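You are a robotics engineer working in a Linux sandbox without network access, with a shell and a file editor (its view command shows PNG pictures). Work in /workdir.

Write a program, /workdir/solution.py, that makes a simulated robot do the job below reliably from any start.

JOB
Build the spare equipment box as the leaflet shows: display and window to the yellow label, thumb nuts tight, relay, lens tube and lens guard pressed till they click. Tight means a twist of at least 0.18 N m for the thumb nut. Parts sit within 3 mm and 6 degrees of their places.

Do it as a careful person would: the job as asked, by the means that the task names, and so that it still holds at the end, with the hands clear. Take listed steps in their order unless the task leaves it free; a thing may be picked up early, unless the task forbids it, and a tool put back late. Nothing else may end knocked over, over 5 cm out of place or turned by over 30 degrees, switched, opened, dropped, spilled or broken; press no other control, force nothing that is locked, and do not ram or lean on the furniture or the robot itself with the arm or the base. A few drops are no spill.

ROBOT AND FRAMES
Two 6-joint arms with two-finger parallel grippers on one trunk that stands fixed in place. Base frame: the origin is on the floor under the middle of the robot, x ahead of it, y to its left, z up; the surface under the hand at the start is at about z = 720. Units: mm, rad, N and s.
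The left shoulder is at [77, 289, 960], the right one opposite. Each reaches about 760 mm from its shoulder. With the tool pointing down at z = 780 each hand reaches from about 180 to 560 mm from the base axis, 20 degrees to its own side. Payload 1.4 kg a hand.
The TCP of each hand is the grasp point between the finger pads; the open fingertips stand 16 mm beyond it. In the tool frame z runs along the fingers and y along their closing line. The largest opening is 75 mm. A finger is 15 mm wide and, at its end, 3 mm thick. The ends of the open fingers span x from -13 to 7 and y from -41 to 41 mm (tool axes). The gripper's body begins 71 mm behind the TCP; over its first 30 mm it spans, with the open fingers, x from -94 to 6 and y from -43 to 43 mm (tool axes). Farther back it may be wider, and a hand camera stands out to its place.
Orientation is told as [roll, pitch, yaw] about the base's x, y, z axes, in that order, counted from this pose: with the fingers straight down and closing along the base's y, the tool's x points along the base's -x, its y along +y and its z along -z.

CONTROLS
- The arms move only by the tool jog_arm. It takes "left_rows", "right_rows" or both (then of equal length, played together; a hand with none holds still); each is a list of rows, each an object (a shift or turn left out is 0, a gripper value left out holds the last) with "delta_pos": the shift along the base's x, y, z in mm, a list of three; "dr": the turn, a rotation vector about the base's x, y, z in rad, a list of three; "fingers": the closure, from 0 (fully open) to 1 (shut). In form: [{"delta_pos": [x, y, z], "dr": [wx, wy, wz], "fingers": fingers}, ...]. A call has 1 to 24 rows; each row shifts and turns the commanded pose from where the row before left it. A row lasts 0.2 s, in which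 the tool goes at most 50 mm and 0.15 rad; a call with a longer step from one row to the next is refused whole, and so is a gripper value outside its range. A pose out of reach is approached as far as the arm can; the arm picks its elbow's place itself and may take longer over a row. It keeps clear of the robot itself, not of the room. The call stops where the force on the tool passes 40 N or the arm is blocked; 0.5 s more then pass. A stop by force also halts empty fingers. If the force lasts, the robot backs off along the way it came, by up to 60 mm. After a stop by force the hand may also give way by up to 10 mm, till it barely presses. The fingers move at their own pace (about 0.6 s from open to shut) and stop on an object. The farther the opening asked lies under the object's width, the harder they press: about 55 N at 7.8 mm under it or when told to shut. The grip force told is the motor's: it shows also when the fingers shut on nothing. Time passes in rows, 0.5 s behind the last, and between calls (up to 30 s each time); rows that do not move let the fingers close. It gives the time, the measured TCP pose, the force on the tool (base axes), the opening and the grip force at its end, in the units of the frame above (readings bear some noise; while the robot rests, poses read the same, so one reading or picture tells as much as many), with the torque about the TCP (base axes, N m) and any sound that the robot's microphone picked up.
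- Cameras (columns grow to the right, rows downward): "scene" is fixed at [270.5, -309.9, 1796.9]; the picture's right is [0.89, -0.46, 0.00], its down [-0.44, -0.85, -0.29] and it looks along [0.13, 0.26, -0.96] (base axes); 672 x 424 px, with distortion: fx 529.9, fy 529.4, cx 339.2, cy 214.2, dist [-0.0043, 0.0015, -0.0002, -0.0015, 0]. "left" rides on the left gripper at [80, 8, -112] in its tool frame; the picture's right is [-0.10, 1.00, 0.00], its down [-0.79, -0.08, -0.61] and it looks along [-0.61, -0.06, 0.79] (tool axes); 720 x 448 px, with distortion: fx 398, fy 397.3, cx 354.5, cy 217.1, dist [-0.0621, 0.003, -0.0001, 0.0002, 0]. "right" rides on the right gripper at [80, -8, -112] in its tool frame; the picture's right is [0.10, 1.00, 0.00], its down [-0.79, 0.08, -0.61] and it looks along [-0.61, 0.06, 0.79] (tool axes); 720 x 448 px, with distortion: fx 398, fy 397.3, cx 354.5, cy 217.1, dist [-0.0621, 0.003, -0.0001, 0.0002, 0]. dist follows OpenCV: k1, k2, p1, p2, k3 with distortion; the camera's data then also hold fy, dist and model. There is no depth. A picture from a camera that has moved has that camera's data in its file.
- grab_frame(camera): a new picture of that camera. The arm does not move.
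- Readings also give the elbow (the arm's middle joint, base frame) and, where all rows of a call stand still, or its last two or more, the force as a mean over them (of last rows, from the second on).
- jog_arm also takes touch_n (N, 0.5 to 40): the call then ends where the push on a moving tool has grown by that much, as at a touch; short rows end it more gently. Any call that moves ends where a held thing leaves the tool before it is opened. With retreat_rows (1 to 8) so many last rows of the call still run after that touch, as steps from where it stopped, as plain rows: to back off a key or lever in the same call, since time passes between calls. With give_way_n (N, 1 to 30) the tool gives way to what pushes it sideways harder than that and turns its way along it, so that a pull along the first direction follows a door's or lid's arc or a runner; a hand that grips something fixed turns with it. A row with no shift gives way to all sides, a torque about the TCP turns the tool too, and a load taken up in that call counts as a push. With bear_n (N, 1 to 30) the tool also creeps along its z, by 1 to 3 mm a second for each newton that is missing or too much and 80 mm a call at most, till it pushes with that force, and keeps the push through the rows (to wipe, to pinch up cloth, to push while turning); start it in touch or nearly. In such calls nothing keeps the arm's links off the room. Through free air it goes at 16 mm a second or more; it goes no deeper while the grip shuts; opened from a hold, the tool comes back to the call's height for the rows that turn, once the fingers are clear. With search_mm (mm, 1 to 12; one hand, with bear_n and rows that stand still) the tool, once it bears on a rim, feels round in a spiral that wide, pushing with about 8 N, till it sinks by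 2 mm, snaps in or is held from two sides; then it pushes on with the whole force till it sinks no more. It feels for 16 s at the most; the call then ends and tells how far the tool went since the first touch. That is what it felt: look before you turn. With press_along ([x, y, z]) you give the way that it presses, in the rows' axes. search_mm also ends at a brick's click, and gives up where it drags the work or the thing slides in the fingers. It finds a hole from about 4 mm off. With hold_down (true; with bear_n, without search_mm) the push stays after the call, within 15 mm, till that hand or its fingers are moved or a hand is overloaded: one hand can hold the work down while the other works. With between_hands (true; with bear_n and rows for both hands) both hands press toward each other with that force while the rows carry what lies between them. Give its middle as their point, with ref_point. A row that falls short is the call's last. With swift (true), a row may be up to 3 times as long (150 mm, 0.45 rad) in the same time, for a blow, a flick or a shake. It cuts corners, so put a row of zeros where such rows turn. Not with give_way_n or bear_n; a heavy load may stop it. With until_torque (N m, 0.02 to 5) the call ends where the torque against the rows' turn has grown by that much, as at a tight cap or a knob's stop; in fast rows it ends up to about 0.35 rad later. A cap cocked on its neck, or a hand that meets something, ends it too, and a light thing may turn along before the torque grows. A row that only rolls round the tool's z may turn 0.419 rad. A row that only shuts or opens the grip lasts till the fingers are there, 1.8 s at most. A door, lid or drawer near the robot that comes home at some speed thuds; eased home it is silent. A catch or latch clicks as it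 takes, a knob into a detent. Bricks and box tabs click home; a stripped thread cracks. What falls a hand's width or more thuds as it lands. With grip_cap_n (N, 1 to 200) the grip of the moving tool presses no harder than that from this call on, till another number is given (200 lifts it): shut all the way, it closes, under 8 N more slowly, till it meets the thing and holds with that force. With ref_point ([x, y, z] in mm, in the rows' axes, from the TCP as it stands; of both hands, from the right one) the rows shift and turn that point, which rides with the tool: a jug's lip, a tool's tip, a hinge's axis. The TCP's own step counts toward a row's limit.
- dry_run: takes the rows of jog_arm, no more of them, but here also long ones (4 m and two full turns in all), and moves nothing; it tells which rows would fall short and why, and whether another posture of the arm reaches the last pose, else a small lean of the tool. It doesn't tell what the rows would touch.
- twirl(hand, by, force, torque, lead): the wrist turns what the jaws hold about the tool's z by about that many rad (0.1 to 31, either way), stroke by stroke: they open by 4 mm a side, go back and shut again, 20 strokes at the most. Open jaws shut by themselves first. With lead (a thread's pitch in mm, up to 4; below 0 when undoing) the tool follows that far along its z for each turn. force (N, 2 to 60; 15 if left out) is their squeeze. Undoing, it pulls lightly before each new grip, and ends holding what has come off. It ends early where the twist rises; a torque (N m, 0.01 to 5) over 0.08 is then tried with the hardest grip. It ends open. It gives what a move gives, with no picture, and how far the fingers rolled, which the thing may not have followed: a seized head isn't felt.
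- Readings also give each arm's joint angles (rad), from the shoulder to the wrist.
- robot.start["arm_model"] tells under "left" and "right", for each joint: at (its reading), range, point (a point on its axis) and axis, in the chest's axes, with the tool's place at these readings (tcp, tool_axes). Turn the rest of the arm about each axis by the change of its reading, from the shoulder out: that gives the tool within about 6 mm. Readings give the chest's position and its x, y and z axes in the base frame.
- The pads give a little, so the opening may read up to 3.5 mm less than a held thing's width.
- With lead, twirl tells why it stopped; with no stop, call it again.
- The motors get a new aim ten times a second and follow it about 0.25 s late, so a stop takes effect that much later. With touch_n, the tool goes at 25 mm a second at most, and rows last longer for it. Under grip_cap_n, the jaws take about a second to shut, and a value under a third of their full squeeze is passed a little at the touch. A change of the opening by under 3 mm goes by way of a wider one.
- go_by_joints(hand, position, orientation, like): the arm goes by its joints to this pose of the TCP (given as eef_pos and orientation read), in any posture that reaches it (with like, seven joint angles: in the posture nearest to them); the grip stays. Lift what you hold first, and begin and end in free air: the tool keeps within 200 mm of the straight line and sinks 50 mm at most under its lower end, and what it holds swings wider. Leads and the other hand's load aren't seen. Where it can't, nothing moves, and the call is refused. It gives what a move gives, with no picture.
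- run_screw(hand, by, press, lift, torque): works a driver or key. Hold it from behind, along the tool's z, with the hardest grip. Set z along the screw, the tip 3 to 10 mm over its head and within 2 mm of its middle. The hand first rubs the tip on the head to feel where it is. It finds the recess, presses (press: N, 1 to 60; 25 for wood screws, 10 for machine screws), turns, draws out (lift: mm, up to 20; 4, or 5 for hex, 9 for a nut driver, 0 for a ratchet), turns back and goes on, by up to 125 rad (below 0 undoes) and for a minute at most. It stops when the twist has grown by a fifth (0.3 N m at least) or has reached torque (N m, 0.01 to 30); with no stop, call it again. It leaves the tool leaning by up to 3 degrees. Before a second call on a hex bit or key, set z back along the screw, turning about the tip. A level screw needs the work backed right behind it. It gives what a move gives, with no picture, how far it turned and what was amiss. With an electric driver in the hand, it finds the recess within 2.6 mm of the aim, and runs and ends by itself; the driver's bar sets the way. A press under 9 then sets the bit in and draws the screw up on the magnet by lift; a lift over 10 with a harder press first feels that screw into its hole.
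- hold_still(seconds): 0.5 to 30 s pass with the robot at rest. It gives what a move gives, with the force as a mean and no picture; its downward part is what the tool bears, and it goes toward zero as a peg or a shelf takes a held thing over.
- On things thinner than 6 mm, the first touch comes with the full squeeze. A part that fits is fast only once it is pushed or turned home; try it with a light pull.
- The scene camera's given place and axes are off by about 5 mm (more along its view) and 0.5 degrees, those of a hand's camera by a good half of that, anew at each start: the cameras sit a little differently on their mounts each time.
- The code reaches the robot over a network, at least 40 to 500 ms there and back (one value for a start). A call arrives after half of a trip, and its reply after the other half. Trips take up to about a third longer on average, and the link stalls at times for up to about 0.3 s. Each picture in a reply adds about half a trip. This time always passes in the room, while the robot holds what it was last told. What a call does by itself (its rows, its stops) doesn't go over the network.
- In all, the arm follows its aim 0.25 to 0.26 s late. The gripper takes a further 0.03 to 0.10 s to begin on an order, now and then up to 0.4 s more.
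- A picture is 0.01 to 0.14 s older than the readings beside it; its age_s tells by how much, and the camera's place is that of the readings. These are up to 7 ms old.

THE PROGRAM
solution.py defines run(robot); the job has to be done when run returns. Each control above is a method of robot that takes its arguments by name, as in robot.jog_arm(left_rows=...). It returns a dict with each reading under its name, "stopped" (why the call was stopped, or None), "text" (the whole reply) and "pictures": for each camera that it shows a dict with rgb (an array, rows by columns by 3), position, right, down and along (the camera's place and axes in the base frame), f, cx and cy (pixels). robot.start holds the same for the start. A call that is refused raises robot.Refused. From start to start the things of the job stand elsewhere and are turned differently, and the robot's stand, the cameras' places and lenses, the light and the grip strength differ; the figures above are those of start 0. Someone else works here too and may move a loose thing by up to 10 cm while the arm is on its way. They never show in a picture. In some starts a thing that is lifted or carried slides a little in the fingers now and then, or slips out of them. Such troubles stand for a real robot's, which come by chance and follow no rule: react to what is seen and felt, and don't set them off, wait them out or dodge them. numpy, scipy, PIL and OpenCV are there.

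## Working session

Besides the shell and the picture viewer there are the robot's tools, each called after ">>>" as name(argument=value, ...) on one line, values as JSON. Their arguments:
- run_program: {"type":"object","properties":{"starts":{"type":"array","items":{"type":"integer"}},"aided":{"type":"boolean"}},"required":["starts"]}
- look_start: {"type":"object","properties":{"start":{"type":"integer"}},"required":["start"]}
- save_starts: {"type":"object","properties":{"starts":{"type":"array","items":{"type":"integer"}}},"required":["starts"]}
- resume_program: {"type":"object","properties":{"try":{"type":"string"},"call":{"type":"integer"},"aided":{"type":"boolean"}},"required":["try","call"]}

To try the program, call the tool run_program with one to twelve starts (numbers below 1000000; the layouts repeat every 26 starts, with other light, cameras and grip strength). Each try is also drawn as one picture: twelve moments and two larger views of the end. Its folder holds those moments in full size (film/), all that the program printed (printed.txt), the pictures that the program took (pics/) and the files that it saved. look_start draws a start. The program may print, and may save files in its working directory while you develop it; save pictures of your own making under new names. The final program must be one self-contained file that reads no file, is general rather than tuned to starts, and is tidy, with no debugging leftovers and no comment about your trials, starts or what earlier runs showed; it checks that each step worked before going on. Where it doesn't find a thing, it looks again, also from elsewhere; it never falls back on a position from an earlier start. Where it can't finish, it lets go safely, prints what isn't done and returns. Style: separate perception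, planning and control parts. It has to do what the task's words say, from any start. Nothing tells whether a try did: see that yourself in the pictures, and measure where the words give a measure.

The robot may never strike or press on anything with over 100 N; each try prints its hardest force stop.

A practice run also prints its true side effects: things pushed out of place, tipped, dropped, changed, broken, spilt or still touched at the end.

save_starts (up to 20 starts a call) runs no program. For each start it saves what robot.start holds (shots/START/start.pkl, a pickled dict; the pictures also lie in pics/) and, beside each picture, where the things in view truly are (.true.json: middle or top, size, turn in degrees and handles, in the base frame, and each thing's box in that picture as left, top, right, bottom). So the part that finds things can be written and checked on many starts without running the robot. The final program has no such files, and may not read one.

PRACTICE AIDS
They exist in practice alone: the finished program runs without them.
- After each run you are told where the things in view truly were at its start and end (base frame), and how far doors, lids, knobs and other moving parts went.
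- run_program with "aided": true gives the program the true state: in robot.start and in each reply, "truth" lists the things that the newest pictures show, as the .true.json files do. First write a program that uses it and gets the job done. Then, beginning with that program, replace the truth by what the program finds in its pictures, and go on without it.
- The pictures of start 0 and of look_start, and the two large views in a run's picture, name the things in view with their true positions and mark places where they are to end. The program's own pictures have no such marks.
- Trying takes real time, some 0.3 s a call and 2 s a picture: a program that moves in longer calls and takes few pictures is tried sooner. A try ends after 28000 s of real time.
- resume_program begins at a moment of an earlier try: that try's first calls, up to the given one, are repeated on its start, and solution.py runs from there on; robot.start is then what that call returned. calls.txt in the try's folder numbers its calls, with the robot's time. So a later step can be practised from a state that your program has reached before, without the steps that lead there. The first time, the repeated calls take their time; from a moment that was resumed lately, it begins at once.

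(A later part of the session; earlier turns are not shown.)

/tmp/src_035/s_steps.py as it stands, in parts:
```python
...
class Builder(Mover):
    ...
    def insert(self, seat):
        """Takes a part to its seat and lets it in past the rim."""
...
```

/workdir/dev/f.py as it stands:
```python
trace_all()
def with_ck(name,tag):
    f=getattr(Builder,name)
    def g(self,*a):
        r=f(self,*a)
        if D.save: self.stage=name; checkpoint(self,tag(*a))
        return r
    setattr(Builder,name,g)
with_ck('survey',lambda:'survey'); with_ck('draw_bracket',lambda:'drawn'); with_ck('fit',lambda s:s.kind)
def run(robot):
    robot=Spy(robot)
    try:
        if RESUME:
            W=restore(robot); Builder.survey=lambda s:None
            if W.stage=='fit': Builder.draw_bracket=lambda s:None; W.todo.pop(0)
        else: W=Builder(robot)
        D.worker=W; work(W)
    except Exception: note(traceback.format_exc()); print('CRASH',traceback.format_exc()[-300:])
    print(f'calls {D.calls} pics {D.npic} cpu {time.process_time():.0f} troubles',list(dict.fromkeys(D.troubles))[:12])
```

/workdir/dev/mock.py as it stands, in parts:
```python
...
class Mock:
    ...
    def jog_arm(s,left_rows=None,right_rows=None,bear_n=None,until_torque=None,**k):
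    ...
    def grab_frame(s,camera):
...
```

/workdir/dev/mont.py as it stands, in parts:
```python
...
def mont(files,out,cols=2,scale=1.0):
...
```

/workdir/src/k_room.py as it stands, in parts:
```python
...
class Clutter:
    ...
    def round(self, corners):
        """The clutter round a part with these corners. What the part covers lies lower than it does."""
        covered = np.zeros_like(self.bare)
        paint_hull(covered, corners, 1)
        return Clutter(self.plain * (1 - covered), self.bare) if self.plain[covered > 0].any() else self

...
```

```bash
cd /workdir; for r in runs/03[459]_*; do echo "== $r $(grep -h 'pick guard' $r/log.txt | tail -1 | cut -c1-90)"; awk '/pick guard/{buf=""} {buf=buf"\n"$0} END{print buf}' $r/log.txt | grep -E "bear_n|snap|heard" | cut -c1-200; done 2>/dev/null | head -120
```

```text
== runs/034_start108 [1032 2216s]  pick guard#20 G(right w26 t0 h-25 o46 c0.0 at[ 415. -463.  740.] )
[1047 2244s]     ~ jog_a r 12 [  0.4   0.  -11.6]  at [274.0, -80.0, 831.7] F [-0.4, -1.3, 6.3] M [-0.04, 0.01, -0.01] op 25.2  heard: snap
== runs/034_start109 [1071 2071s]  pick guard#20 G(right w26 t0 h-1 o46 c0.0 at[ 472. -310.  740.] )
[1089 2101s]     ~ jog_a r 12 [  0.6   0.3 -11. ]  at [334.5, -32.5, 834.1] F [-3.9, -3.4, 3.6] M [-0.02, -0.02, 0.0] op 24.9  heard: snap
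== runs/034_start112 
== runs/034_start113 [185 318s]   pick guard#20 G(right w26 t0 h43 o46 c0.0 at[361. -22. 740.] )
[448 802s]     ~ jog_a l 10 [0. 0. 0.] {'bear_n': np.int64(20)} at [344.8, -22.7, 789.6] F [1.1, -2.3, 21.2] M [-0.11, 0.03, -0.04] op 17.0  heard: snap
[534 924s]     ~ jog_a r 12 [  0.8  -1.5 -12.4]  at [285.3, -59.3, 819.5] F [1.8, -0.3, 7.2] M [0.02, -0.01, -0.03] op 14.7  heard: snap
== runs/034_start114 
== runs/034_start120 [1023 1916s]  pick guard#20 G(left w26 t0 h-14 o46 c0.0 at[422. 211. 740.] )
[1039 1938s]      ~ jog_a l 3 [-0.  -0.1 -3.8]  at [360.1, -13.8, 834.9] F [4.2, -3.4, 9.3] M [0.01, 0.05, 0.01] op 24.5  heard: snap
== runs/034_start121 [1117 2031s]  pick guard#20 G(right w26 t0 h37 o46 c0.0 at[360. -73. 740.] )
[1131 2052s]     ~ jog_a r 12 [  0.   -0.9 -11.3]  at [416.6, -235.5, 831.8] F [0.0, -0.1, 3.1] M [0.01, 0.02, -0.01] op 24.3  heard: snap
== runs/034_start122 [1118 2367s]  pick guard#20 G(right w26 t0 h-11 o46 c0.0 at[ 385. -365.  740.] )
[1135 2401s]     ~ jog_a r 12 [  0.5  -1.7 -12.3]  at [338.7, 54.4, 834.2] F [0.6, -0.3, 0.6] M [-0.06, 0.06, -0.04] op 24.3  heard: snap
== runs/034_start124 
== runs/034_start125 [1011 2319s]  pick guard#20 G(right w26 t0 h-13 o46 c0.0 at[ 462. -391.  740.] )
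[1028 2356s]      ~ jog_a r 2 [-0.   0.1 -3.8]  at [340.2, -23.6, 833.5] F [2.1, 2.5, 6.7] M [-0.06, 0.0, -0.02] op 24.4  heard: snap
== runs/034_start137 [1122 2084s]  pick guard#20 G(left w26 t0 h-20 o46 c0.0 at[483. 146. 740.] )
[1136 2104s]     ~ jog_a l 12 [ -0.8  -0.8 -11.9]  at [324.7, -59.9, 833.8] F [-0.2, 0.1, 1.2] M [0.02, 0.04, 0.02] op 24.3  heard: snap
== runs/035_start138 [66 154s]   pick guard#20 G(right w26 t0 h48 o46 c0.0 at[283. -55. 740.] )
== runs/035_start139 
[369 554s]      ~ jog_a r 4 [ 0.   0.  -6.2]  at [425.4, -123.6, 792.5] F [0.0, -0.9, 10.0] M [-0.16, 0.04, -0.03] op 16.9  heard: snap
[449 665s]     ~ jog_a r 12 [ -0.4  -0.4 -12. ]  at [412.1, -185.2, 821.1] F [0.0, -0.1, 3.8] M [0.03, 0.01, 0.02] op 14.5  heard: snap
== runs/035_start140 [1032 2071s]  pick guard#20 G(right w26 t0 h12 o46 c0.0 at[ 363. -233.  740.] )
[1046 2093s]     ~ jog_a r 12 [  0.4  -1.2 -12.5]  at [334.9, -61.8, 834.6] F [0.1, 0.3, 0.4] M [-0.06, 0.05, 0.01] op 23.5  heard: snap
== runs/035_start143 [1029 2032s]  pick guard#20 G(right w26 t0 h4 o46 c0.0 at[ 443. -272.  740.] )
[1043 2056s]     ~ jog_a r 12 [ -0.1  -1.  -11.2]  at [315.7, -4.7, 834.4] F [-2.7, -2.5, -0.4] M [0.02, 0.03, -0.01] op 24.8  heard: snap
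== runs/035_start147 [1063 1986s]  pick guard#20 G(right w26 t0 h37 o46 c0.0 at[360. -72. 740.] )
[1077 2008s]     ~ jog_a r 12 [  0.7  -0.1 -11.4]  at [421.9, -246.9, 830.6] F [-0.5, 0.4, 2.1] M [-0.02, -0.01, -0.04] op 24.3  heard: snap
== runs/035_start150 [1008 1993s]  pick guard#20 G(right w26 t0 h-2 o46 c0.0 at[ 374. -309.  740.] )
[1024 2023s]     ~ jog_a r 12 [  0.1  -0.4 -11.4]  at [352.7, -44.7, 832.7] F [0.2, -0.8, 0.7] M [-0.06, -0.02, 0.0] op 25.0  heard: snap
== runs/035_start152 [1017 1907s]  pick guard#20 G(right w26 t0 h17 o46 c0.0 at[ 459. -176.  740.] )
[1033 1930s]      ~ jog_a r 3 [ 0.   0.1 -3.8]  at [332.4, -52.4, 834.3] F [0.4, 1.0, 7.2] M [-0.04, -0.06, -0.04] op 24.7  heard: snap
== runs/035_start153 [951 1895s]  pick guard#20 G(right w26 t0 h-12 o46 c0.0 at[ 424. -379.  740.] )
[967 1921s]      ~ jog_a r 2 [-0.   0.1 -3.5]  at [354.3, -46.0, 835.7] F [2.4, 3.6, 8.8] M [0.01, 0.02, -0.03] op 24.6  heard: snap
== runs/035_start154 
== runs/035_start156 [992 1800s]  pick guard#20 G(right w26 t0 h106 o46 c1.7 at[ 594. -286.  740.] )
[1006 1823s]     ~ jog_a r 12 [  0.8  -1.7 -11.7]  at [328.1, -37.3, 834.3] F [2.8, 2.1, 3.7] M [-0.01, 0.0, -0.02] op 24.2  heard: snap
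== runs/035_start159 [1068 1983s]  pick guard#20 G(right w26 t0 h8 o46 c0.0 at[ 446. -248.  740.] )
[1084 2014s]     ~ jog_a r 12 [  1.4  -1.4 -11.8]  at [321.9, 28.5, 834.9] F [-1.1, -0.7, 0.3] M [-0.02, 0.03, -0.02] op 23.4  heard: snap
== runs/039_start157 [986 1902s]  pick guard#20 G(left w26 t0 h-15 o46 c0.0 at[363. 221. 740.] )
[1001 1930s]     ~ jog_a l 12 [ -1.4  -0.7 -11.3]  at [335.5, -9.4, 835.5] F [1.8, -2.0, 3.4] M [-0.02, 0.05, 0.0] op 24.0  heard: snap
== runs/039_start158 
== runs/039_start162 [1085 2240s]  pick guard#20 G(right w26 t0 h22 o46 c0.0 at[ 392. -163.  740.] )
[1099 2261s]     ~ jog_a r 12 [  0.8   0.3 -11.9]  at [354.5, -35.8, 832.7] F [4.2, 3.6, 5.5] M [0.01, 0.06, 0.0] op 24.8  heard: snap
== runs/039_start164 [1070 2298s]  pick guard#20 G(right w26 t0 h23 o46 c0.0 at[ 304. -199.  740.] )
[1084 2321s]     ~ jog_a r 12 [  0.4  -0.3 -12.1]  at [351.1, -53.0, 835.7] F [3.3, 2.6, 6.7] M [0.07, -0.05, -0.01] op 25.1  heard: snap
== runs/039_start165 [1129 1943s]  pick guard#20 G(right w26 t0 h42 o46 c0.0 at[ 279. -104.  740.] )
[1145 1964s]      ~ jog_a r 2 [ 0.   0.  -3.9]  at [413.4, -186.5, 830.5] F [0.5, 0.7, 9.3] M [0.06, -0.04, -0.03] op 23.6  heard: snap
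== runs/039_start167 [1045 1926s]  pick guard#20 G(right w26 t0 h-46 o46 c0.1 at[ 529. -431.  740.] )
[1063 1957s]      ~ jog_a r 2 [-0.   0.1 -3.6]  at [318.9, 54.5, 836.7] F [2.7, 3.7, 6.9] M [-0.04, 0.07, -0.02] op 24.1  heard: snap
== runs/039_start168 [1028 1911s]  pick guard#20 G(right w26 t0 h30 o46 c0.0 at[ 385. -115.  740.] )
[1050 1941s]     ~ jog_a r 12 [  0.9   0.5 -10. ]  at [314.6, 27.3, 833.5] F [-0.7, -1.0, 1.3] M [-0.06, 0.01, -0.02] op 23.7  heard: snap
== runs/039_start170 [1110 2106s]  pick guard#20 G(right w26 t0 h4 o46 c0.0 at[ 408. -273.  740.] )
[1125 2134s]     ~ jog_a r 12 [  1.5  -1.4 -11.3]  at [322.1, 41.2, 831.2] F [-4.6, -5.2, 2.9] M [0.01, -0.03, 0.05] op 23.6  heard: snap
== runs/039_start171 [1113 1913s]  pick guard#20 G(right w26 t0 h24 o46 c0.0 at[ 470. -116.  740.] )
[1127 1931s]     ~ jog_a r 12 [  0.8  -0.8 -11.6]  at [268.2, -74.8, 834.5] F [-2.0, -0.7, 0.8] M [-0.01, -0.02, -0.03] op 24.8  heard: snap
== runs/039_start175 [1034 2107s]  pick guard#20 G(right w26 t0 h-4 o46 c0.0 at[ 486. -331.  740.] )
[1049 2133s]     ~ jog_a r 12 [  1.4  -1.8 -11.4]  at [337.9, 16.0, 835.5] F [3.0, 4.3, 3.4] M [0.02, -0.02, -0.01] op 24.6  heard: snap
== runs/039_start180 [986 1819s]  pick guard#20 G(right w26 t0 h14 o46 c0.0 at[ 495. -188.  740.] )
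[1000 1839s]     ~ jog_a r 12 [  1.2  -1.2 -11.5]  at [325.2, -16.2, 834.6] F [-1.0, 0.3, 1.2] M [0.01, 0.06, 0.0] op 24.9  heard: snap
```

View /workdir/runs/040_start210/film.png

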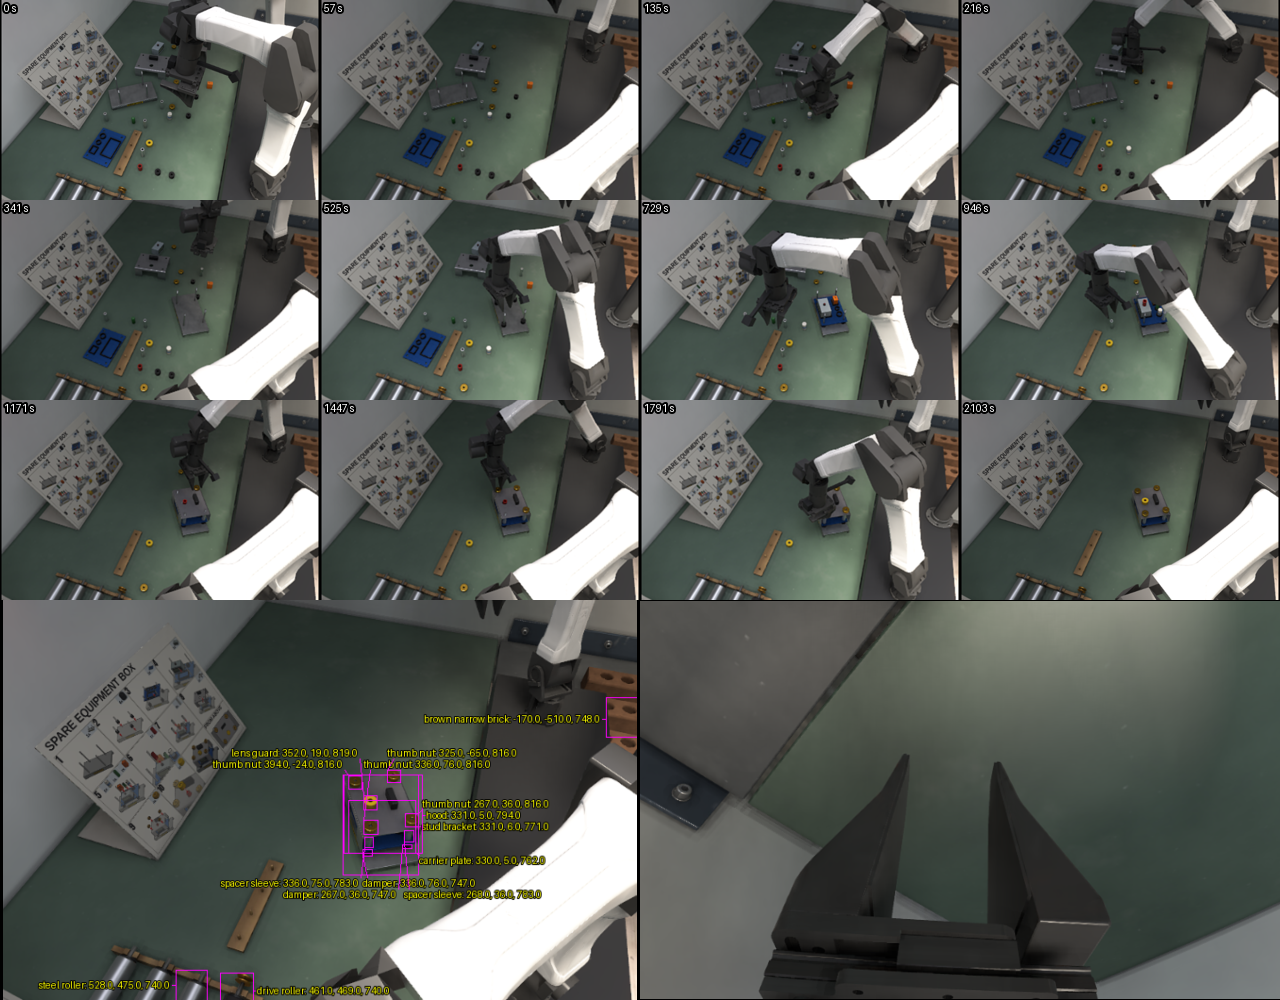

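```bash
cd /workdir; for s in 203 210; do tail -150 runs/040_start$s/calls.txt | awk '{printf "%s:%s%s ", $1, $2, ($4=="grab_frame"?"G":"")}'; echo; done; cat > /tmp/v.py <<'E'
import sys,glob,re,cv2
sys.path.insert(0,'/workdir/dev'); from mont import mont
def pics(r): return sorted(glob.glob(f'/workdir/runs/{r}/pics/*.png'),key=lambda f:int(re.findall(r'(\d+)_\w+.png',f)[0]))
def tile(f):
    im=cv2.imread(f)[60:330,190:530].copy(); cv2.putText(im,f.split('/')[-1],(3,14),0,0.5,(0,255,255),1); return im
for r,o in (('040_start203','/tmp/a.png'),('040_start210','/tmp/b.png')):
    P=pics(r); print(len(P)); mont([tile(f) for f in P[-54:-38]],o,4)
P=pics('040_start202'); print([f.split('/')[-1] for f in P[-70:]])
mont([cv2.resize(cv2.putText(cv2.imread(f),f.split('/')[-1],(3,30),0,1,(0,255,255),2),None,fx=.4,fy=.4,interpolation=cv2.INTER_AREA) for f in P[-60::2]],'/tmp/c.png',5)
E
python /tmp/v.py; grep -n "heard" dev/harness.py dev/f.py | cut -c1-240; grep -h "heard" runs/03[3459]*/log.txt | grep -v "jog_a" | cut -c1-200 | head
```

```text
1031:1963.9 1032:1964.0G 1033:1965.5 1034:1965.7G 1035:1967.0 1036:1967.2G 1037:1968.6 1038:1968.8G 1039:1970.1 1040:1975.7 1041:1975.8G 1042:1978.7 1043:1978.8G 1044:1982.4 1045:1982.6G 1046:1983.9 1047:1984.1G 1048:1987.1 1049:1988.2 1050:1988.4G 1051:1991.4 1052:1992.5 1053:1992.7G 1054:1995.6 1055:1996.7 1056:1996.9G 1057:1999.1 1058:2000.4 1059:2006.0 1060:2006.9 1061:2012.5 1062:2013.5 1063:2013.7G 1064:2015.3 1065:2015.5G 1066:2016.9 1067:2017.1G 1068:2018.7 1069:2018.9G 1070:2021.9 1071:2023.0 1072:2023.2G 1073:2026.2 1074:2027.3 1075:2027.5G 1076:2030.5 1077:2031.6 1078:2031.8G 1079:2034.1 1080:2035.6 1081:2036.5 1082:2037.9 1083:2039.2 1084:2039.4G 1085:2041.0 1086:2041.2G 1087:2042.6 1088:2042.8G 1089:2044.4 1090:2044.6G 1091:2047.6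 1092:2048.7 1093:2048.9G 1094:2051.8 1095:2053.0 1096:2053.2G 1097:2056.1 1098:2057.2 1099:2057.4G 1100:2059.9 1101:2061.4 1102:2062.8 1103:2063.0G 1104:2064.5 1105:2064.7G 1106:2066.1 1107:2066.3G 1108:2067.9 1109:2068.1G 1110:2071.1 1111:2072.2 1112:2072.4G 1113:2075.4 1114:2076.5 1115:2076.7G 1116:2079.7 1117:2080.8 1118:2081.0G 1119:2083.3 1120:2084.9 1121:2086.2 1122:2086.4G 1123:2087.9 1124:2088.1G 1125:2089.5 1126:2089.7G 1127:2091.2 1128:2091.4G 1129:2094.4 1130:2095.5 1131:2095.7G 1132:2098.6 1133:2099.7 1134:2099.9G 1135:2102.9 1136:2104.0 1137:2104.2G 1138:2106.7 1139:2108.3 1140:2109.7 1141:2109.9G 1142:2111.5 1143:2111.7G 1144:2113.0 1145:2113.2G 1146:2114.8 1147:2115.0G 1148:2118.0 1149:2119.1 1150:2119.3G 1151:2122.2 1152:2123.4 1153:2123.6G 1154:2126.6 1155:2127.7 1156:2127.8G 1157:2130.1 1158:2131.6 1159:2133.0 1160:2133.2G 1161:2135.0 1162:2135.2G 1163:2136.5 1164:2136.7G 1165:2138.3 1166:2138.5G 1167:2141.5 1168:2142.6 1169:2142.8G 1170:2145.7 1171:2146.8 1172:2147.0G 1173:2150.0 1174:2151.1 1175:2151.3G 1176:2153.8 1177:2155.4 1178:2156.3 1179:2161.8 1180:2163.1 
1014:1916.4 1015:1919.1 1016:1919.3G 1017:1920.9 1018:1921.0G 1019:1922.3 1020:1922.4G 1021:1923.9 1022:1924.0G 1023:1925.3 1024:1928.8 1025:1929.0G 1026:1931.7 1027:1931.8G 1028:1935.1 1029:1935.3G 1030:1936.6 1031:1936.8G 1032:1939.7 1033:1940.7 1034:1940.9G 1035:1943.8 1036:1944.8 1037:1945.0G 1038:1947.9 1039:1948.9 1040:1949.1G 1041:1950.6 1042:1952.0 1043:1957.6 1044:1963.1 1045:1964.7 1046:1964.9G 1047:1966.4 1048:1966.5G 1049:1967.8 1050:1968.0G 1051:1969.5 1052:1969.6G 1053:1972.5 1054:1973.5 1055:1973.7G 1056:1976.6 1057:1977.7 1058:1977.8G 1059:1980.7 1060:1981.8 1061:1981.9G 1062:1983.4 1063:1984.3 1064:1985.8 1065:1987.1 1066:1988.4 1067:1988.5G 1068:1990.0 1069:1990.2G 1070:1991.5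 1071:1991.7G 1072:1993.2 1073:1993.3G 1074:1996.3 1075:1997.3 1076:1997.5G 1077:2000.4 1078:2001.5 1079:2001.6G 1080:2004.5 1081:2005.6 1082:2005.7G 1083:2007.2 1084:2008.7 1085:2010.0 1086:2010.2G 1087:2011.7 1088:2011.8G 1089:2013.1 1090:2013.3G 1091:2014.8 1092:2014.9G 1093:2017.8 1094:2018.9 1095:2019.0G 1096:2021.9 1097:2023.0 1098:2023.1G 1099:2026.0 1100:2027.1 1101:2027.2G 1102:2028.7 1103:2030.2 1104:2031.5 1105:2031.6G 1106:2033.1 1107:2033.3G 1108:2034.6 1109:2034.8G 1110:2036.3 1111:2036.5G 1112:2039.3 1113:2040.4 1114:2040.5G 1115:2043.5 1116:2044.5 1117:2044.7G 1118:2047.6 1119:2048.6 1120:2048.8G 1121:2050.3 1122:2051.7 1123:2053.0 1124:2053.2G 1125:2054.7 1126:2054.8G 1127:2056.2 1128:2056.3G 1129:2057.8 1130:2057.9G 1131:2060.8 1132:2061.8 1133:2062.0G 1134:2064.9 1135:2066.0 1136:2066.1G 1137:2069.0 1138:2070.2 1139:2070.3G 1140:2071.6 1141:2073.3 1142:2074.7 1143:2074.8G 1144:2076.3 1145:2076.4G 1146:2077.8 1147:2077.9G 1148:2079.4 1149:2079.6G 1150:2082.4 1151:2083.5 1152:2083.7G 1153:2086.5 1154:2087.6 1155:2087.8G 1156:2090.7 1157:2091.7 1158:2091.9G 1159:2093.4 1160:2094.9 1161:2095.8 1162:2101.3 1163:2103.0 
372
368
['128_left.png', '131_left.png', '137_left.png', '142_right.png', '144_right.png', '146_right.png', '148_right.png', '151_right.png', '157_right.png', '159_right.png', '161_right.png', '177_left.png', '181_right.png', '184_right.png', '188_left.png', '194_right.png', '195_right.png', '201_left.png', '203_left.png', '209_right.png', '211_right.png', '213_right.png', '215_right.png', '219_right.png', '221_right.png', '223_right.png', '226_right.png', '229_right.png', '234_left.png', '236_left.png', '238_left.png', '240_left.png', '243_left.png', '245_left.png', '248_left.png', '251_left.png', '254_left.png', '258_left.png', '260_left.png',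 '262_left.png', '268_left.png', '274_right.png', '279_left.png', '281_left.png', '283_left.png', '289_left.png', '294_right.png', '300_left.png', '302_left.png', '304_left.png', '309_left.png', '315_right.png', '321_left.png', '323_left.png', '325_left.png', '330_left.png', '335_right.png', '341_left.png', '343_left.png', '345_left.png', '350_left.png', '356_right.png', '361_left.png', '363_left.png', '365_left.png', '371_left.png', '376_right.png', '382_left.png', '384_left.png', '386_left.png']
```

View /tmp/b.png

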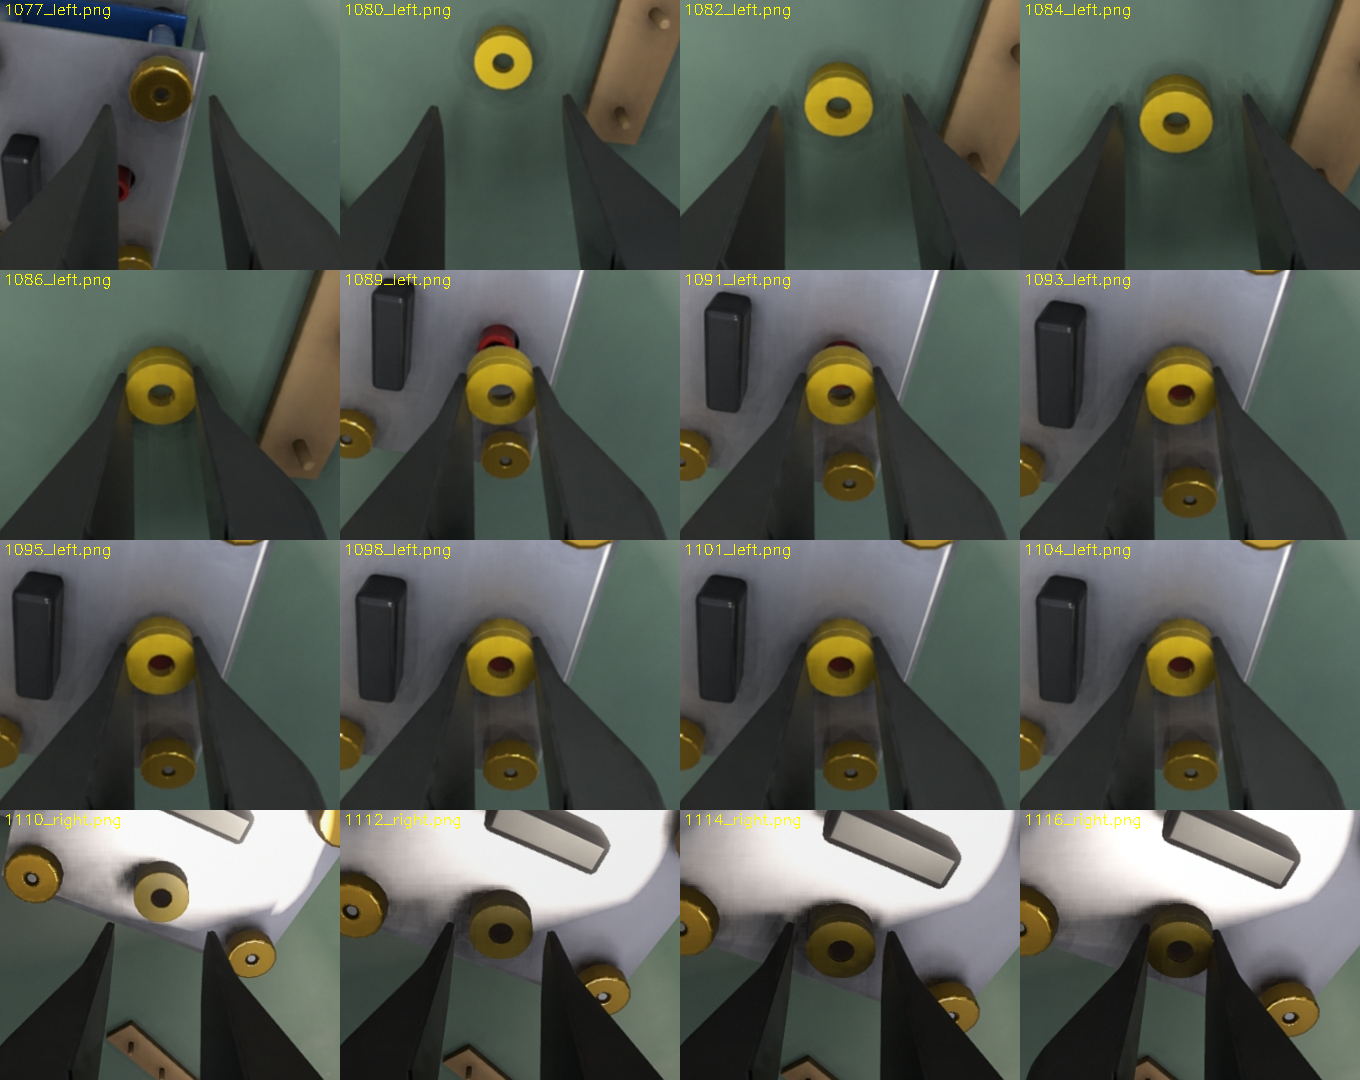

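View /tmp/c.png

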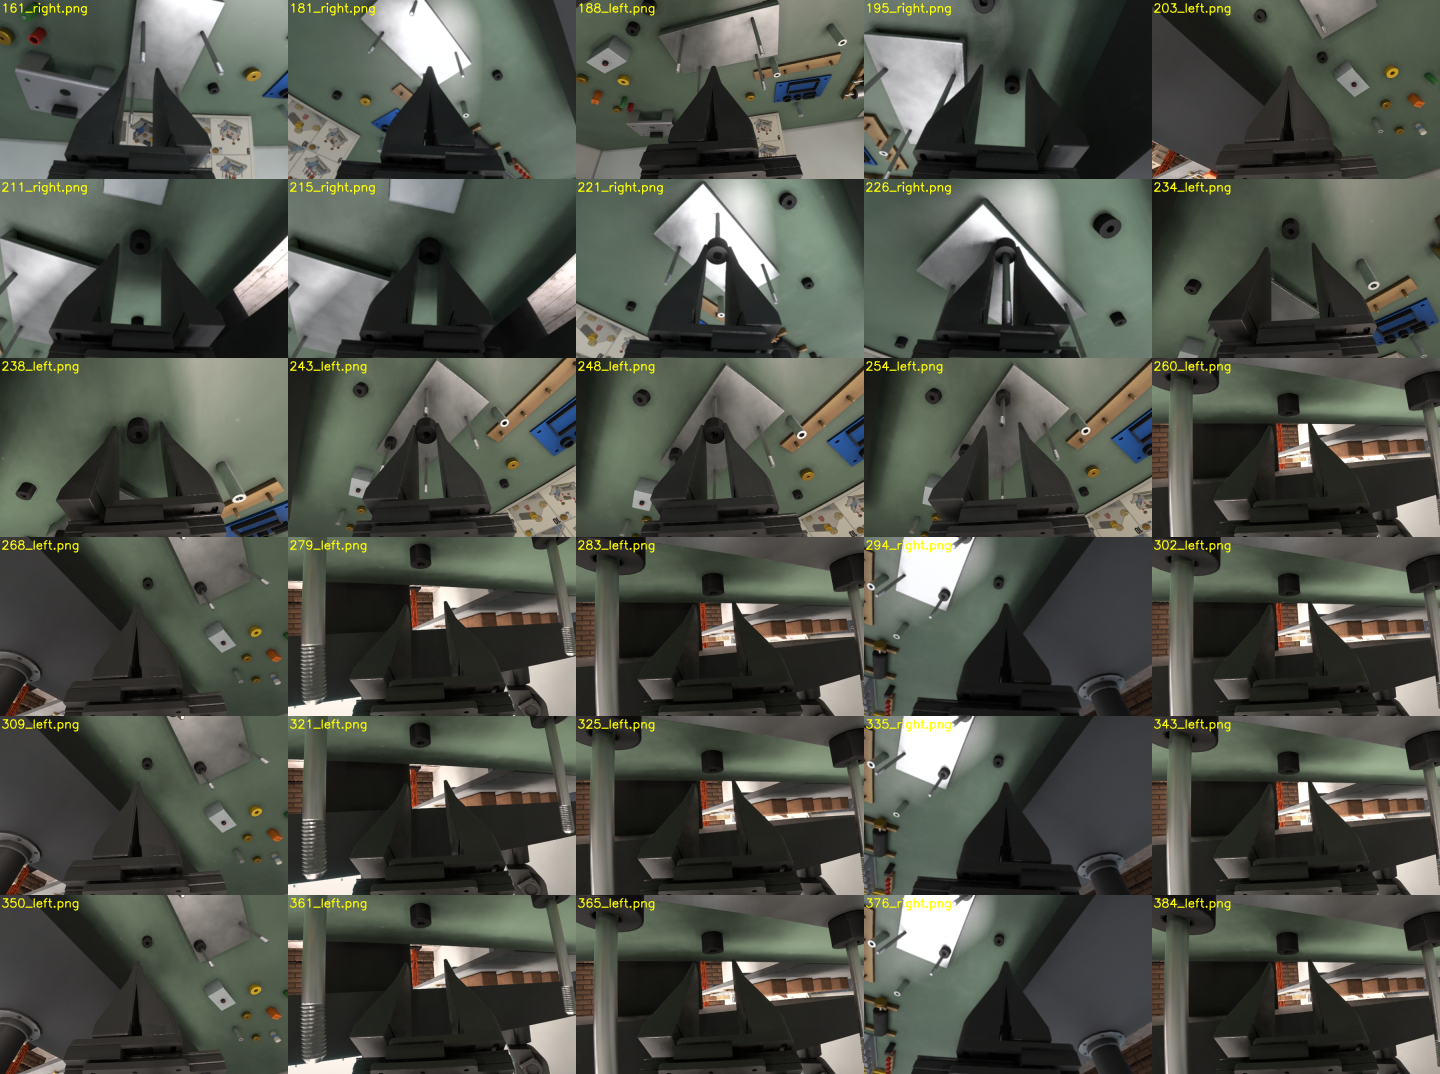

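```bash
cd /workdir; cp solution.py /tmp/solution_040.py; grep -h "pop" runs/0*/log.txt runs/0*/printed.txt 2>/dev/null | cut -c1-220 | head -8; cat > solution.py <<'E'
import numpy as np, time
def run(robot):
    def show(tag,r):
        extra=[l for l in r['text'].splitlines() if not l.startswith(('left_','right_','chest','t:'))]
        print(tag, r.get('t'), np.round(r.get('left_eef_pos',[0]),1), np.round(r.get('left_ft_force',[0]),1), r.get('left_opening'), [e[:90] for e in extra])
    def jog(dz,n=3,**k):
        r=robot.jog_arm(left_rows=[{'delta_pos':[0,0,dz]}]+[{'delta_pos':[0,0,0]}]*(n-1),**k); show(f'jog {dz}',r); return r
    show('start',robot.start); print(list(robot.start))
    jog(0)
    for i in range(16): jog(1.0)
    r=robot.grab_frame(camera='left'); show('grab',r); print(list(r))
    for i in range(16): jog(-1.0)
    robot.grab_frame(camera='left')
E
```

```text
[1042 2018s]     ~ jog_a r 9 [-1.6 -0.9  8.9]  at [313.9, 27.8, 843.7] F [-1.4, -1.6, 1.4] M [-0.02, 0.02, 0.01] op 23.8  heard: pop
```

>>> resume_program(try="040_start210", call=1040)

```text
start 210: the program ran to its end; ended at 1991 s after 35 calls; force stops 1, the hardest at 40 N; side effects: eb guard is still touched; picture: runs/041_start210/film.png
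truly, at the start (base frame, mm): stud bracket middle [597.0, -18.0, 771.0], turned -145.0 degrees; damper middle [323.0, 281.0, 727.0], turned 72.0 degrees; spacer sleeve middle [446.0, 238.0, 743.0], turned -166.0 degrees; damper middle [332.0, 14.0, 727.0], turned 136.0 degrees; spacer sleeve middle [483.0, 117.0, 743.0], turned -41.0 degrees; damper middle [372.0, 285.0, 727.0], turned 72.0 degrees; spacer sleeve middle [452.0, 4.0, 743.0], turned -157.0 degrees; damper middle [326.0, -100.0, 727.0], turned 75.0 degrees; spacer sleeve middle [646.0, 136.0, 743.0], turned 175.0 degrees; carrier plate middle [596.0, 250.0, 727.0], turned -94.0 degrees; spare gauge middle [596.0, -362.0, 741.0], turned -98.0 degrees; backup cell middle [537.0, 113.0, 737.0], turned 34.0 degrees; drier cartridge middle [404.0, 46.0, 737.0], turned 73.0 degrees; hood middle [572.0, -215.0, 755.0], turned -174.0 degrees; thumb nut middle [410.0, -9.0, 727.0], turned 175.0 degrees; thumb nut middle [435.0, -159.0, 727.0], turned -21.0 degrees
truly, at the end (base frame, mm): stud bracket middle [331.0, 6.0, 771.0], turned 120.0 degrees; damper middle [336.0, 76.0, 747.0], turned 37.0 degrees; spacer sleeve middle [268.0, 36.0, 783.0], turned -103.0 degrees; damper middle [267.0, 36.0, 747.0], turned 177.0 degrees; spacer sleeve middle [336.0, 75.0, 783.0], turned 138.0 degrees; carrier plate middle [330.0, 6.0, 762.0], turned 120.0 degrees; hood middle [331.0, 5.0, 794.0], turned 120.0 degrees; thumb nut middle [336.0, 76.0, 816.0], turned 75.0 degrees; thumb nut middle [325.0, -65.0, 816.0], turned -42.0 degrees; thumb nut middle [267.0, 36.0, 816.0], turned 11.0 degrees; thumb nut middle [394.0, -24.0, 816.0], turned 25.0 degrees; lens tube middle [352.0, 18.0, 808.0], turned -49.0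 degrees; lens guard middle [352.0, 18.0, 819.0], turned 116.0 degrees
at 40 N']
jog -1.0 1973.4 [349.9  29.  834.5] [ 1.1 -0.1  1.4] 23.2 ["left joints allow a turn about the tool's z of: [2.094, -2.094]", 'stops so far: 1, the hardest at 40 N']
jog -1.0 1974.6 [350.2  29.  834.3] [-2.3  2.8  0.2] 23.2 ["left joints allow a turn about the tool's z of: [2.094, -2.094]", 'stops so far: 1, the hardest at 40 N']
jog -1.0 1975.9 [349.8  29.2 834.2] [ 2.6 -1.8  3.4] 23.2 ["left joints allow a turn about the tool's z of: [2.094, -2.094]", 'stops so far: 1, the hardest at 40 N']
jog -1.0 1977.1 [349.8  29.3 833.9] [ 3.8 -3.5  6.3] 23.2 ["left joints allow a turn about the tool's z of: [2.094, -2.094]", 'stops so far: 1, the hardest at 40 N']
jog -1.0 1978.4 [349.8  29.4 833.9] [ 5.9 -3.6  7.4] 23.2 ["left joints allow a turn about the tool's z of: [2.094, -2.094]", 'stops so far: 1, the hardest at 40 N']
jog -1.0 1979.7 [349.7  29.2 833.2] [-0.3  1.1  7.6] 23.2 ["left joints allow a turn about the tool's z of: [2.094, -2.094]", 'stops so far: 1, the hardest at 40 N']
jog -1.0 1980.9 [350.2  29.9 833.2] [ 2.9 -3.   9.4] 23.2 ["left joints allow a turn about the tool's z of: [2.094, -2.094]", 'stops so far: 1, the hardest at 40 N']
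jog -1.0 1982.2 [349.8  29.5 833. ] [ 1.3  0.7 10. ] 23.2 ["left joints allow a turn about the tool's z of: [2.094, -2.094]", 'stops so far: 1, the hardest at 40 N']
jog -1.0 1983.5 [349.7  29.1 833. ] [ 1.4 -0.5 10.7] 23.2 ["left joints allow a turn about the tool's z of: [2.094, -2.094]", 'stops so far: 1, the hardest at 40 N']
jog -1.0 1984.7 [349.5  29.1 832.8] [ 3.2 -1.2 12.8] 23.2 ["left joints allow a turn about the tool's z of: [2.094, -2.094]", 'stops so far: 1, the hardest at 40 N']
jog -1.0 1986.0 [349.4  29.1 832.6] [ 4.2 -2.1 13.9] 23.2 ["left joints allow a turn about the tool's z of: [2.094, -2.094]", 'stops so far: 1, the hardest at 40 N']
jog -1.0 1987.2 [349.7  29.6 832.2] [ 2.5 -2.  14.7] 23.2 ["left joints allow a turn about the tool's z of: [2.094, -2.094]", 'stops so far: 1, the hardest at 40 N']
jog -1.0 1988.5 [349.3  29.6 832. ] [ 3.5 -3.2 19.2] 23.2 ["left joints allow a turn about the tool's z of: [2.094, -2.094]", 'stops so far: 1, the hardest at 40 N']
jog -1.0 1989.8 [349.5  29.9 831.7] [ 2.7 -1.7 18.3] 23.2 ["left joints allow a turn about the tool's z of: [2.094, -2.094]", 'stops so far: 1, the hardest at 40 N']
jog -1.0 1991.0 [349.5  29.9 831.7] [ 3.  -1.2 18.9] 23.2 ["left joints allow a turn about the tool's z of: [2.094, -2.094]", 'stops so far: 1, the hardest at 40 N']
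```

```bash
cd /workdir; cp solution.py /tmp/pull_exp.py; cp /tmp/solution_040.py solution.py; sed -e "s/\"left joints allow[^\"]*\",\? \?//; s/'stops so far[^']*'//" runs/041_start210/printed.txt | cut -c1-420; grep -h -B12 -A22 "heard: pop" runs/039_start168/log.txt | grep -v " look " | cut -c1-170
```

```text
start 1949.1 [349.3  29.5 831.9] [-0.8  2.1 19.2] 23.3 ['taken']
['stopped', 'text', 't', 'left_eef_pos', 'left_orientation', 'left_ft_force', 'left_moment', 'left_opening', 'left_grip_force', 'left_joint angles', 'left_elbow', 'right_eef_pos', 'right_orientation', 'right_ft_force', 'right_moment', 'right_opening', 'right_grip_force', 'right_joint angles', 'right_elbow', 'chest position', 'chest axes', , 'taken', 'pictures', 'arm_model']
jog 0 1950.4 [349.3  29.5 831.9] [-0.6  1.7 19.4] 23.3 []
jog 1.0 1951.7 [349.5  29.7 832.2] [ 1.8 -0.5 16.8] 23.3 []
jog 1.0 1953.0 [349.5  29.7 832.2] [ 1.6  0.  18. ] 23.3 []
jog 1.0 1954.2 [349.6  29.7 832.4] [-0.1  1.3 15.6] 23.3 []
jog 1.0 1955.5 [349.5  29.8 832.5] [-1.   2.2 13.6] 23.3 []
jog 1.0 1956.8 [349.5  29.5 832.7] [-2.4  3.8 10.7] 23.3 []
jog 1.0 1958.0 [349.5  29.7 832.8] [ 3.  -1.2 12.2] 23.3 []
jog 1.0 1959.3 [349.3  29.6 833. ] [ 3.9 -0.9 11.4] 23.3 []
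jog 1.0 1960.5 [349.4  29.4 833.2] [ 2.4 -1.1 10.1] 23.2 []
jog 1.0 1961.8 [349.4  29.4 833.4] [0.2 1.2 8.2] 23.2 []
jog 1.0 1963.0 [349.5  29.3 833.6] [-0.8  2.4  4.8] 23.2 []
jog 1.0 1964.3 [349.3  29.1 833.7] [-2.2  3.8  3. ] 23.2 []
jog 1.0 1965.5 [349.3  29.  834. ] [-3.4  4.6  0.9] 23.2 []
jog 1.0 1966.8 [349.4  29.  834. ] [-3.1  4.2  1.4] 23.2 []
jog 1.0 1968.1 [349.8  28.7 834.8] [-2.8  4.6 -0.3] 23.2 []
jog 1.0 1969.3 [349.9  28.9 834.9] [-1.1  1.7 -1. ] 23.2 []
jog 1.0 1970.6 [349.9  28.9 835.1] [-2.1  2.5 -1.8] 23.2 []
grab None [0] [0] None ['taken']
['stopped', 'text', 'taken', 'pictures']
jog -1.0 1972.1 [349.9  28.9 835. ] [-0.4  2.   0.4] 23.2 []
jog -1.0 1973.4 [349.9  29.  834.5] [ 1.1 -0.1  1.4] 23.2 []
jog -1.0 1974.6 [350.2  29.  834.3] [-2.3  2.8  0.2] 23.2 []
jog -1.0 1975.9 [349.8  29.2 834.2] [ 2.6 -1.8  3.4] 23.2 []
jog -1.0 1977.1 [349.8  29.3 833.9] [ 3.8 -3.5  6.3] 23.2 []
jog -1.0 1978.4 [349.8  29.4 833.9] [ 5.9 -3.6  7.4] 23.2 []
jog -1.0 1979.7 [349.7  29.2 833.2] [-0.3  1.1  7.6] 23.2 []
jog -1.0 1980.9 [350.2  29.9 833.2] [ 2.9 -3.   9.4] 23.2 []
jog -1.0 1982.2 [349.8  29.5 833. ] [ 1.3  0.7 10. ] 23.2 []
jog -1.0 1983.5 [349.7  29.1 833. ] [ 1.4 -0.5 10.7] 23.2 []
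jog -1.0 1984.7 [349.5  29.1 832.8] [ 3.2 -1.2 12.8] 23.2 []
jog -1.0 1986.0 [349.4  29.1 832.6] [ 4.2 -2.1 13.9] 23.2 []
jog -1.0 1987.2 [349.7  29.6 832.2] [ 2.5 -2.  14.7] 23.2 []
jog -1.0 1988.5 [349.3  29.6 832. ] [ 3.5 -3.2 19.2] 23.2 []
jog -1.0 1989.8 [349.5  29.9 831.7] [ 2.7 -1.7 18.3] 23.2 []
jog -1.0 1991.0 [349.5  29.9 831.7] [ 3.  -1.2 18.9] 23.2 []
```

```bash
cd /workdir; f=$(grep -l "heard: pop" runs/0*/log.txt); echo $f; grep -h -B8 -A10 "heard: pop" $f | grep -v " look " | cut -c1-170; grep -n "click" src/n_leaflet.py; cat > solution.py <<'E'
import numpy as np, time
def run(robot):
    def show(tag,r):
        extra=[l for l in r['text'].splitlines() if not l.startswith(('left','right','chest','t:','stops so'))]
        print(tag, np.round(r.get('left_eef_pos',[0]),1), np.round(r.get('left_ft_force',[0]),1), r.get('left_opening'), [e[:60] for e in extra])
    def jog(dz,n=3,**k):
        r=robot.jog_arm(left_rows=[{'delta_pos':[0,0,dz]}]+[{'delta_pos':[0,0,0]}]*(n-1),**k); show(f'jog {dz}',r); return r
    jog(12.0)
    for i in range(16):
        if jog(2.0)['left_eef_pos'][2]>841: break
    for i in range(16):
        if jog(-2.0)['left_ft_force'][2]>12: break
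E
```

```text
runs/033_start90/log.txt
[1035 2005s]  park left
[1036 2009s]    ~ jog_a r 14 [-72.1 143.5 104.6]  at [314.1, 27.9, 866.3] F [-2.3, -3.1, -0.6] M [-0.01, 0.03, -0.01] op 23.8  
[1037 2009s]  enter right Seat(guard (0.0, 0.0, 16.4))
[1038 2012s]     ~ jog_a r 9 [  1.    0.5 -20.4]  at [314.9, 27.9, 847.2] F [-0.2, 0.8, 0.7] M [0.0, -0.03, 0.0] op 23.8  
[1040 2016s]     ~ jog_a r 12 [  0.5   0.1 -12.1]  at [314.3, 28.5, 842.4] F [2.4, 4.3, 15.5] M [-0.08, -0.03, 0.02] op 23.8  
[1042 2018s]     ~ jog_a r 9 [-1.6 -0.9  8.9]  at [313.9, 27.8, 843.7] F [-1.4, -1.6, 1.4] M [-0.02, 0.02, 0.01] op 23.8  heard: pop
[1045 2023s]     ~ jog_a r 12 [ 0.   1.1 -8.6]  at [313.6, 28.3, 836.0] F [0.5, 0.6, 4.3] M [-0.04, 0.03, 0.0] op 23.8  heard: snap, snap
[1046 2023s]   sink right Seat(guard (0.0, 0.0, 16.4))
[1047 2024s]      ~ jog_a r 2 [-0.   0.1 -3.4]  at [313.6, 28.1, 835.5] F [3.5, 5.1, 10.3] M [-0.06, 0.0, 0.0] op 23.8  
[1048 2024s]    -> True
[1048 2024s]  push_home right Seat(guard (0.0, 0.0, 16.4))
[1049 2027s]     ~ jog_a r 2 [0. 0. 0.]  at [313.9, 28.1, 836.2] F [0.1, 1.1, 1.1] M [0.0, 0.03, -0.02] op 35.7  
[1050 2028s]    ~ jog_a r 3 [ 0.2 -1.1 28.4]  at [313.6, 27.1, 857.5] F [-3.4, -3.8, -0.5] M [0.03, 0.03, 0.01] op 35.7  
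19:    [Seat("relay", "plate", (*RELAY_SEAT, 4.4), 9.0, "click")],
22:    [Seat("tube", "gauge", (0.0, 0.0, 35.4), 6.5, "click")],
26:    [Seat("guard", "tube", (0.0, 0.0, 16.4), 7.5, "click")],
```

>>> resume_program(try="040_start210", call=1040)

```text
start 210: the program ran to its end; ended at 1969 s after 16 calls; force stops 0; side effects: eb guard is still touched; picture: runs/042_start210/film.png
truly, at the start (base frame, mm): stud bracket middle [597.0, -18.0, 771.0], turned -145.0 degrees; damper middle [323.0, 281.0, 727.0], turned 72.0 degrees; spacer sleeve middle [446.0, 238.0, 743.0], turned -166.0 degrees; damper middle [332.0, 14.0, 727.0], turned 136.0 degrees; spacer sleeve middle [483.0, 117.0, 743.0], turned -41.0 degrees; damper middle [372.0, 285.0, 727.0], turned 72.0 degrees; spacer sleeve middle [452.0, 4.0, 743.0], turned -157.0 degrees; damper middle [326.0, -100.0, 727.0], turned 75.0 degrees; spacer sleeve middle [646.0, 136.0, 743.0], turned 175.0 degrees; carrier plate middle [596.0, 250.0, 727.0], turned -94.0 degrees; spare gauge middle [596.0, -362.0, 741.0], turned -98.0 degrees; backup cell middle [537.0, 113.0, 737.0], turned 34.0 degrees; drier cartridge middle [404.0, 46.0, 737.0], turned 73.0 degrees; hood middle [572.0, -215.0, 755.0], turned -174.0 degrees; thumb nut middle [410.0, -9.0, 727.0], turned 175.0 degrees; thumb nut middle [435.0, -159.0, 727.0], turned -21.0 degrees
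truly, at the end (base frame, mm): stud bracket middle [331.0, 6.0, 771.0], turned 120.0 degrees; damper middle [336.0, 76.0, 747.0], turned 37.0 degrees; spacer sleeve middle [268.0, 36.0, 783.0], turned -103.0 degrees; damper middle [267.0, 36.0, 747.0], turned 177.0 degrees; spacer sleeve middle [336.0, 75.0, 783.0], turned 138.0 degrees; carrier plate middle [330.0, 6.0, 762.0], turned 120.0 degrees; hood middle [331.0, 5.0, 794.0], turned 120.0 degrees; thumb nut middle [336.0, 76.0, 816.0], turned 75.0 degrees; thumb nut middle [325.0, -65.0, 816.0], turned -42.0 degrees; thumb nut middle [267.0, 36.0, 816.0], turned 11.0 degrees; thumb nut middle [394.0, -24.0, 816.0], turned 25.0 degrees; lens tube middle [352.0, 18.0, 808.0], turned -49.0 degrees; lens guard middle [352.0, 18.0, 819.0], turned 116.0 degrees
jog 12.0 [349.5  28.9 834.1] [-4.4  4.9  0.8] 23.3 []
jog 2.0 [350.2  29.1 834.5] [-3.5  2.9 -1. ] 23.3 []
jog 2.0 [349.9  28.9 835.3] [-2.5  1.6 -2. ] 23.3 []
jog 2.0 [350.5  29.3 837.1] [-0.9  1.  -1.8] 23.3 []
jog 2.0 [350.2  28.9 839. ] [-0.3 -1.  -2.2] 23.3 []
jog 2.0 [350.   28.5 840.3] [-0.4  1.  -3.1] 23.3 []
jog 2.0 [349.9  28.6 842. ] [ 1.2  0.  -1.6] 23.3 []
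jog -2.0 [350.1  28.6 841.2] [ 1.6 -0.3 -1.5] 23.3 []
jog -2.0 [350.   28.6 839.8] [1.7 0.  0.1] 23.6 []
jog -2.0 [349.8  29.1 838.3] [ 0.4  0.4 -0.2] 23.6 []
jog -2.0 [349.8  28.8 836.7] [ 1.   0.1 -0.2] 23.6 []
jog -2.0 [349.7  28.8 834.6] [0.9 0.2 0.2] 23.6 []
jog -2.0 [349.8  28.9 834.1] [ 2.1 -0.9  3.3] 23.6 []
jog -2.0 [350.1  29.1 833.5] [ 4.4 -2.3  6.8] 23.6 []
jog -2.0 [349.6  29.1 833.2] [ 5.1 -3.6  9.7] 23.6 []
jog -2.0 [349.7  29.5 832.8] [ 4.3 -3.3 14.1] 23.6 []
```

```bash
cd /workdir; cp /tmp/solution_040.py solution.py; cat runs/042_start210/printed.txt
```

```text
jog 12.0 [349.5  28.9 834.1] [-4.4  4.9  0.8] 23.3 []
jog 2.0 [350.2  29.1 834.5] [-3.5  2.9 -1. ] 23.3 []
jog 2.0 [349.9  28.9 835.3] [-2.5  1.6 -2. ] 23.3 []
jog 2.0 [350.5  29.3 837.1] [-0.9  1.  -1.8] 23.3 []
jog 2.0 [350.2  28.9 839. ] [-0.3 -1.  -2.2] 23.3 []
jog 2.0 [350.   28.5 840.3] [-0.4  1.  -3.1] 23.3 []
jog 2.0 [349.9  28.6 842. ] [ 1.2  0.  -1.6] 23.3 []
jog -2.0 [350.1  28.6 841.2] [ 1.6 -0.3 -1.5] 23.3 []
jog -2.0 [350.   28.6 839.8] [1.7 0.  0.1] 23.6 []
jog -2.0 [349.8  29.1 838.3] [ 0.4  0.4 -0.2] 23.6 []
jog -2.0 [349.8  28.8 836.7] [ 1.   0.1 -0.2] 23.6 []
jog -2.0 [349.7  28.8 834.6] [0.9 0.2 0.2] 23.6 []
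jog -2.0 [349.8  28.9 834.1] [ 2.1 -0.9  3.3] 23.6 []
jog -2.0 [350.1  29.1 833.5] [ 4.4 -2.3  6.8] 23.6 []
jog -2.0 [349.6  29.1 833.2] [ 5.1 -3.6  9.7] 23.6 []
jog -2.0 [349.7  29.5 832.8] [ 4.3 -3.3 14.1] 23.6 []
```

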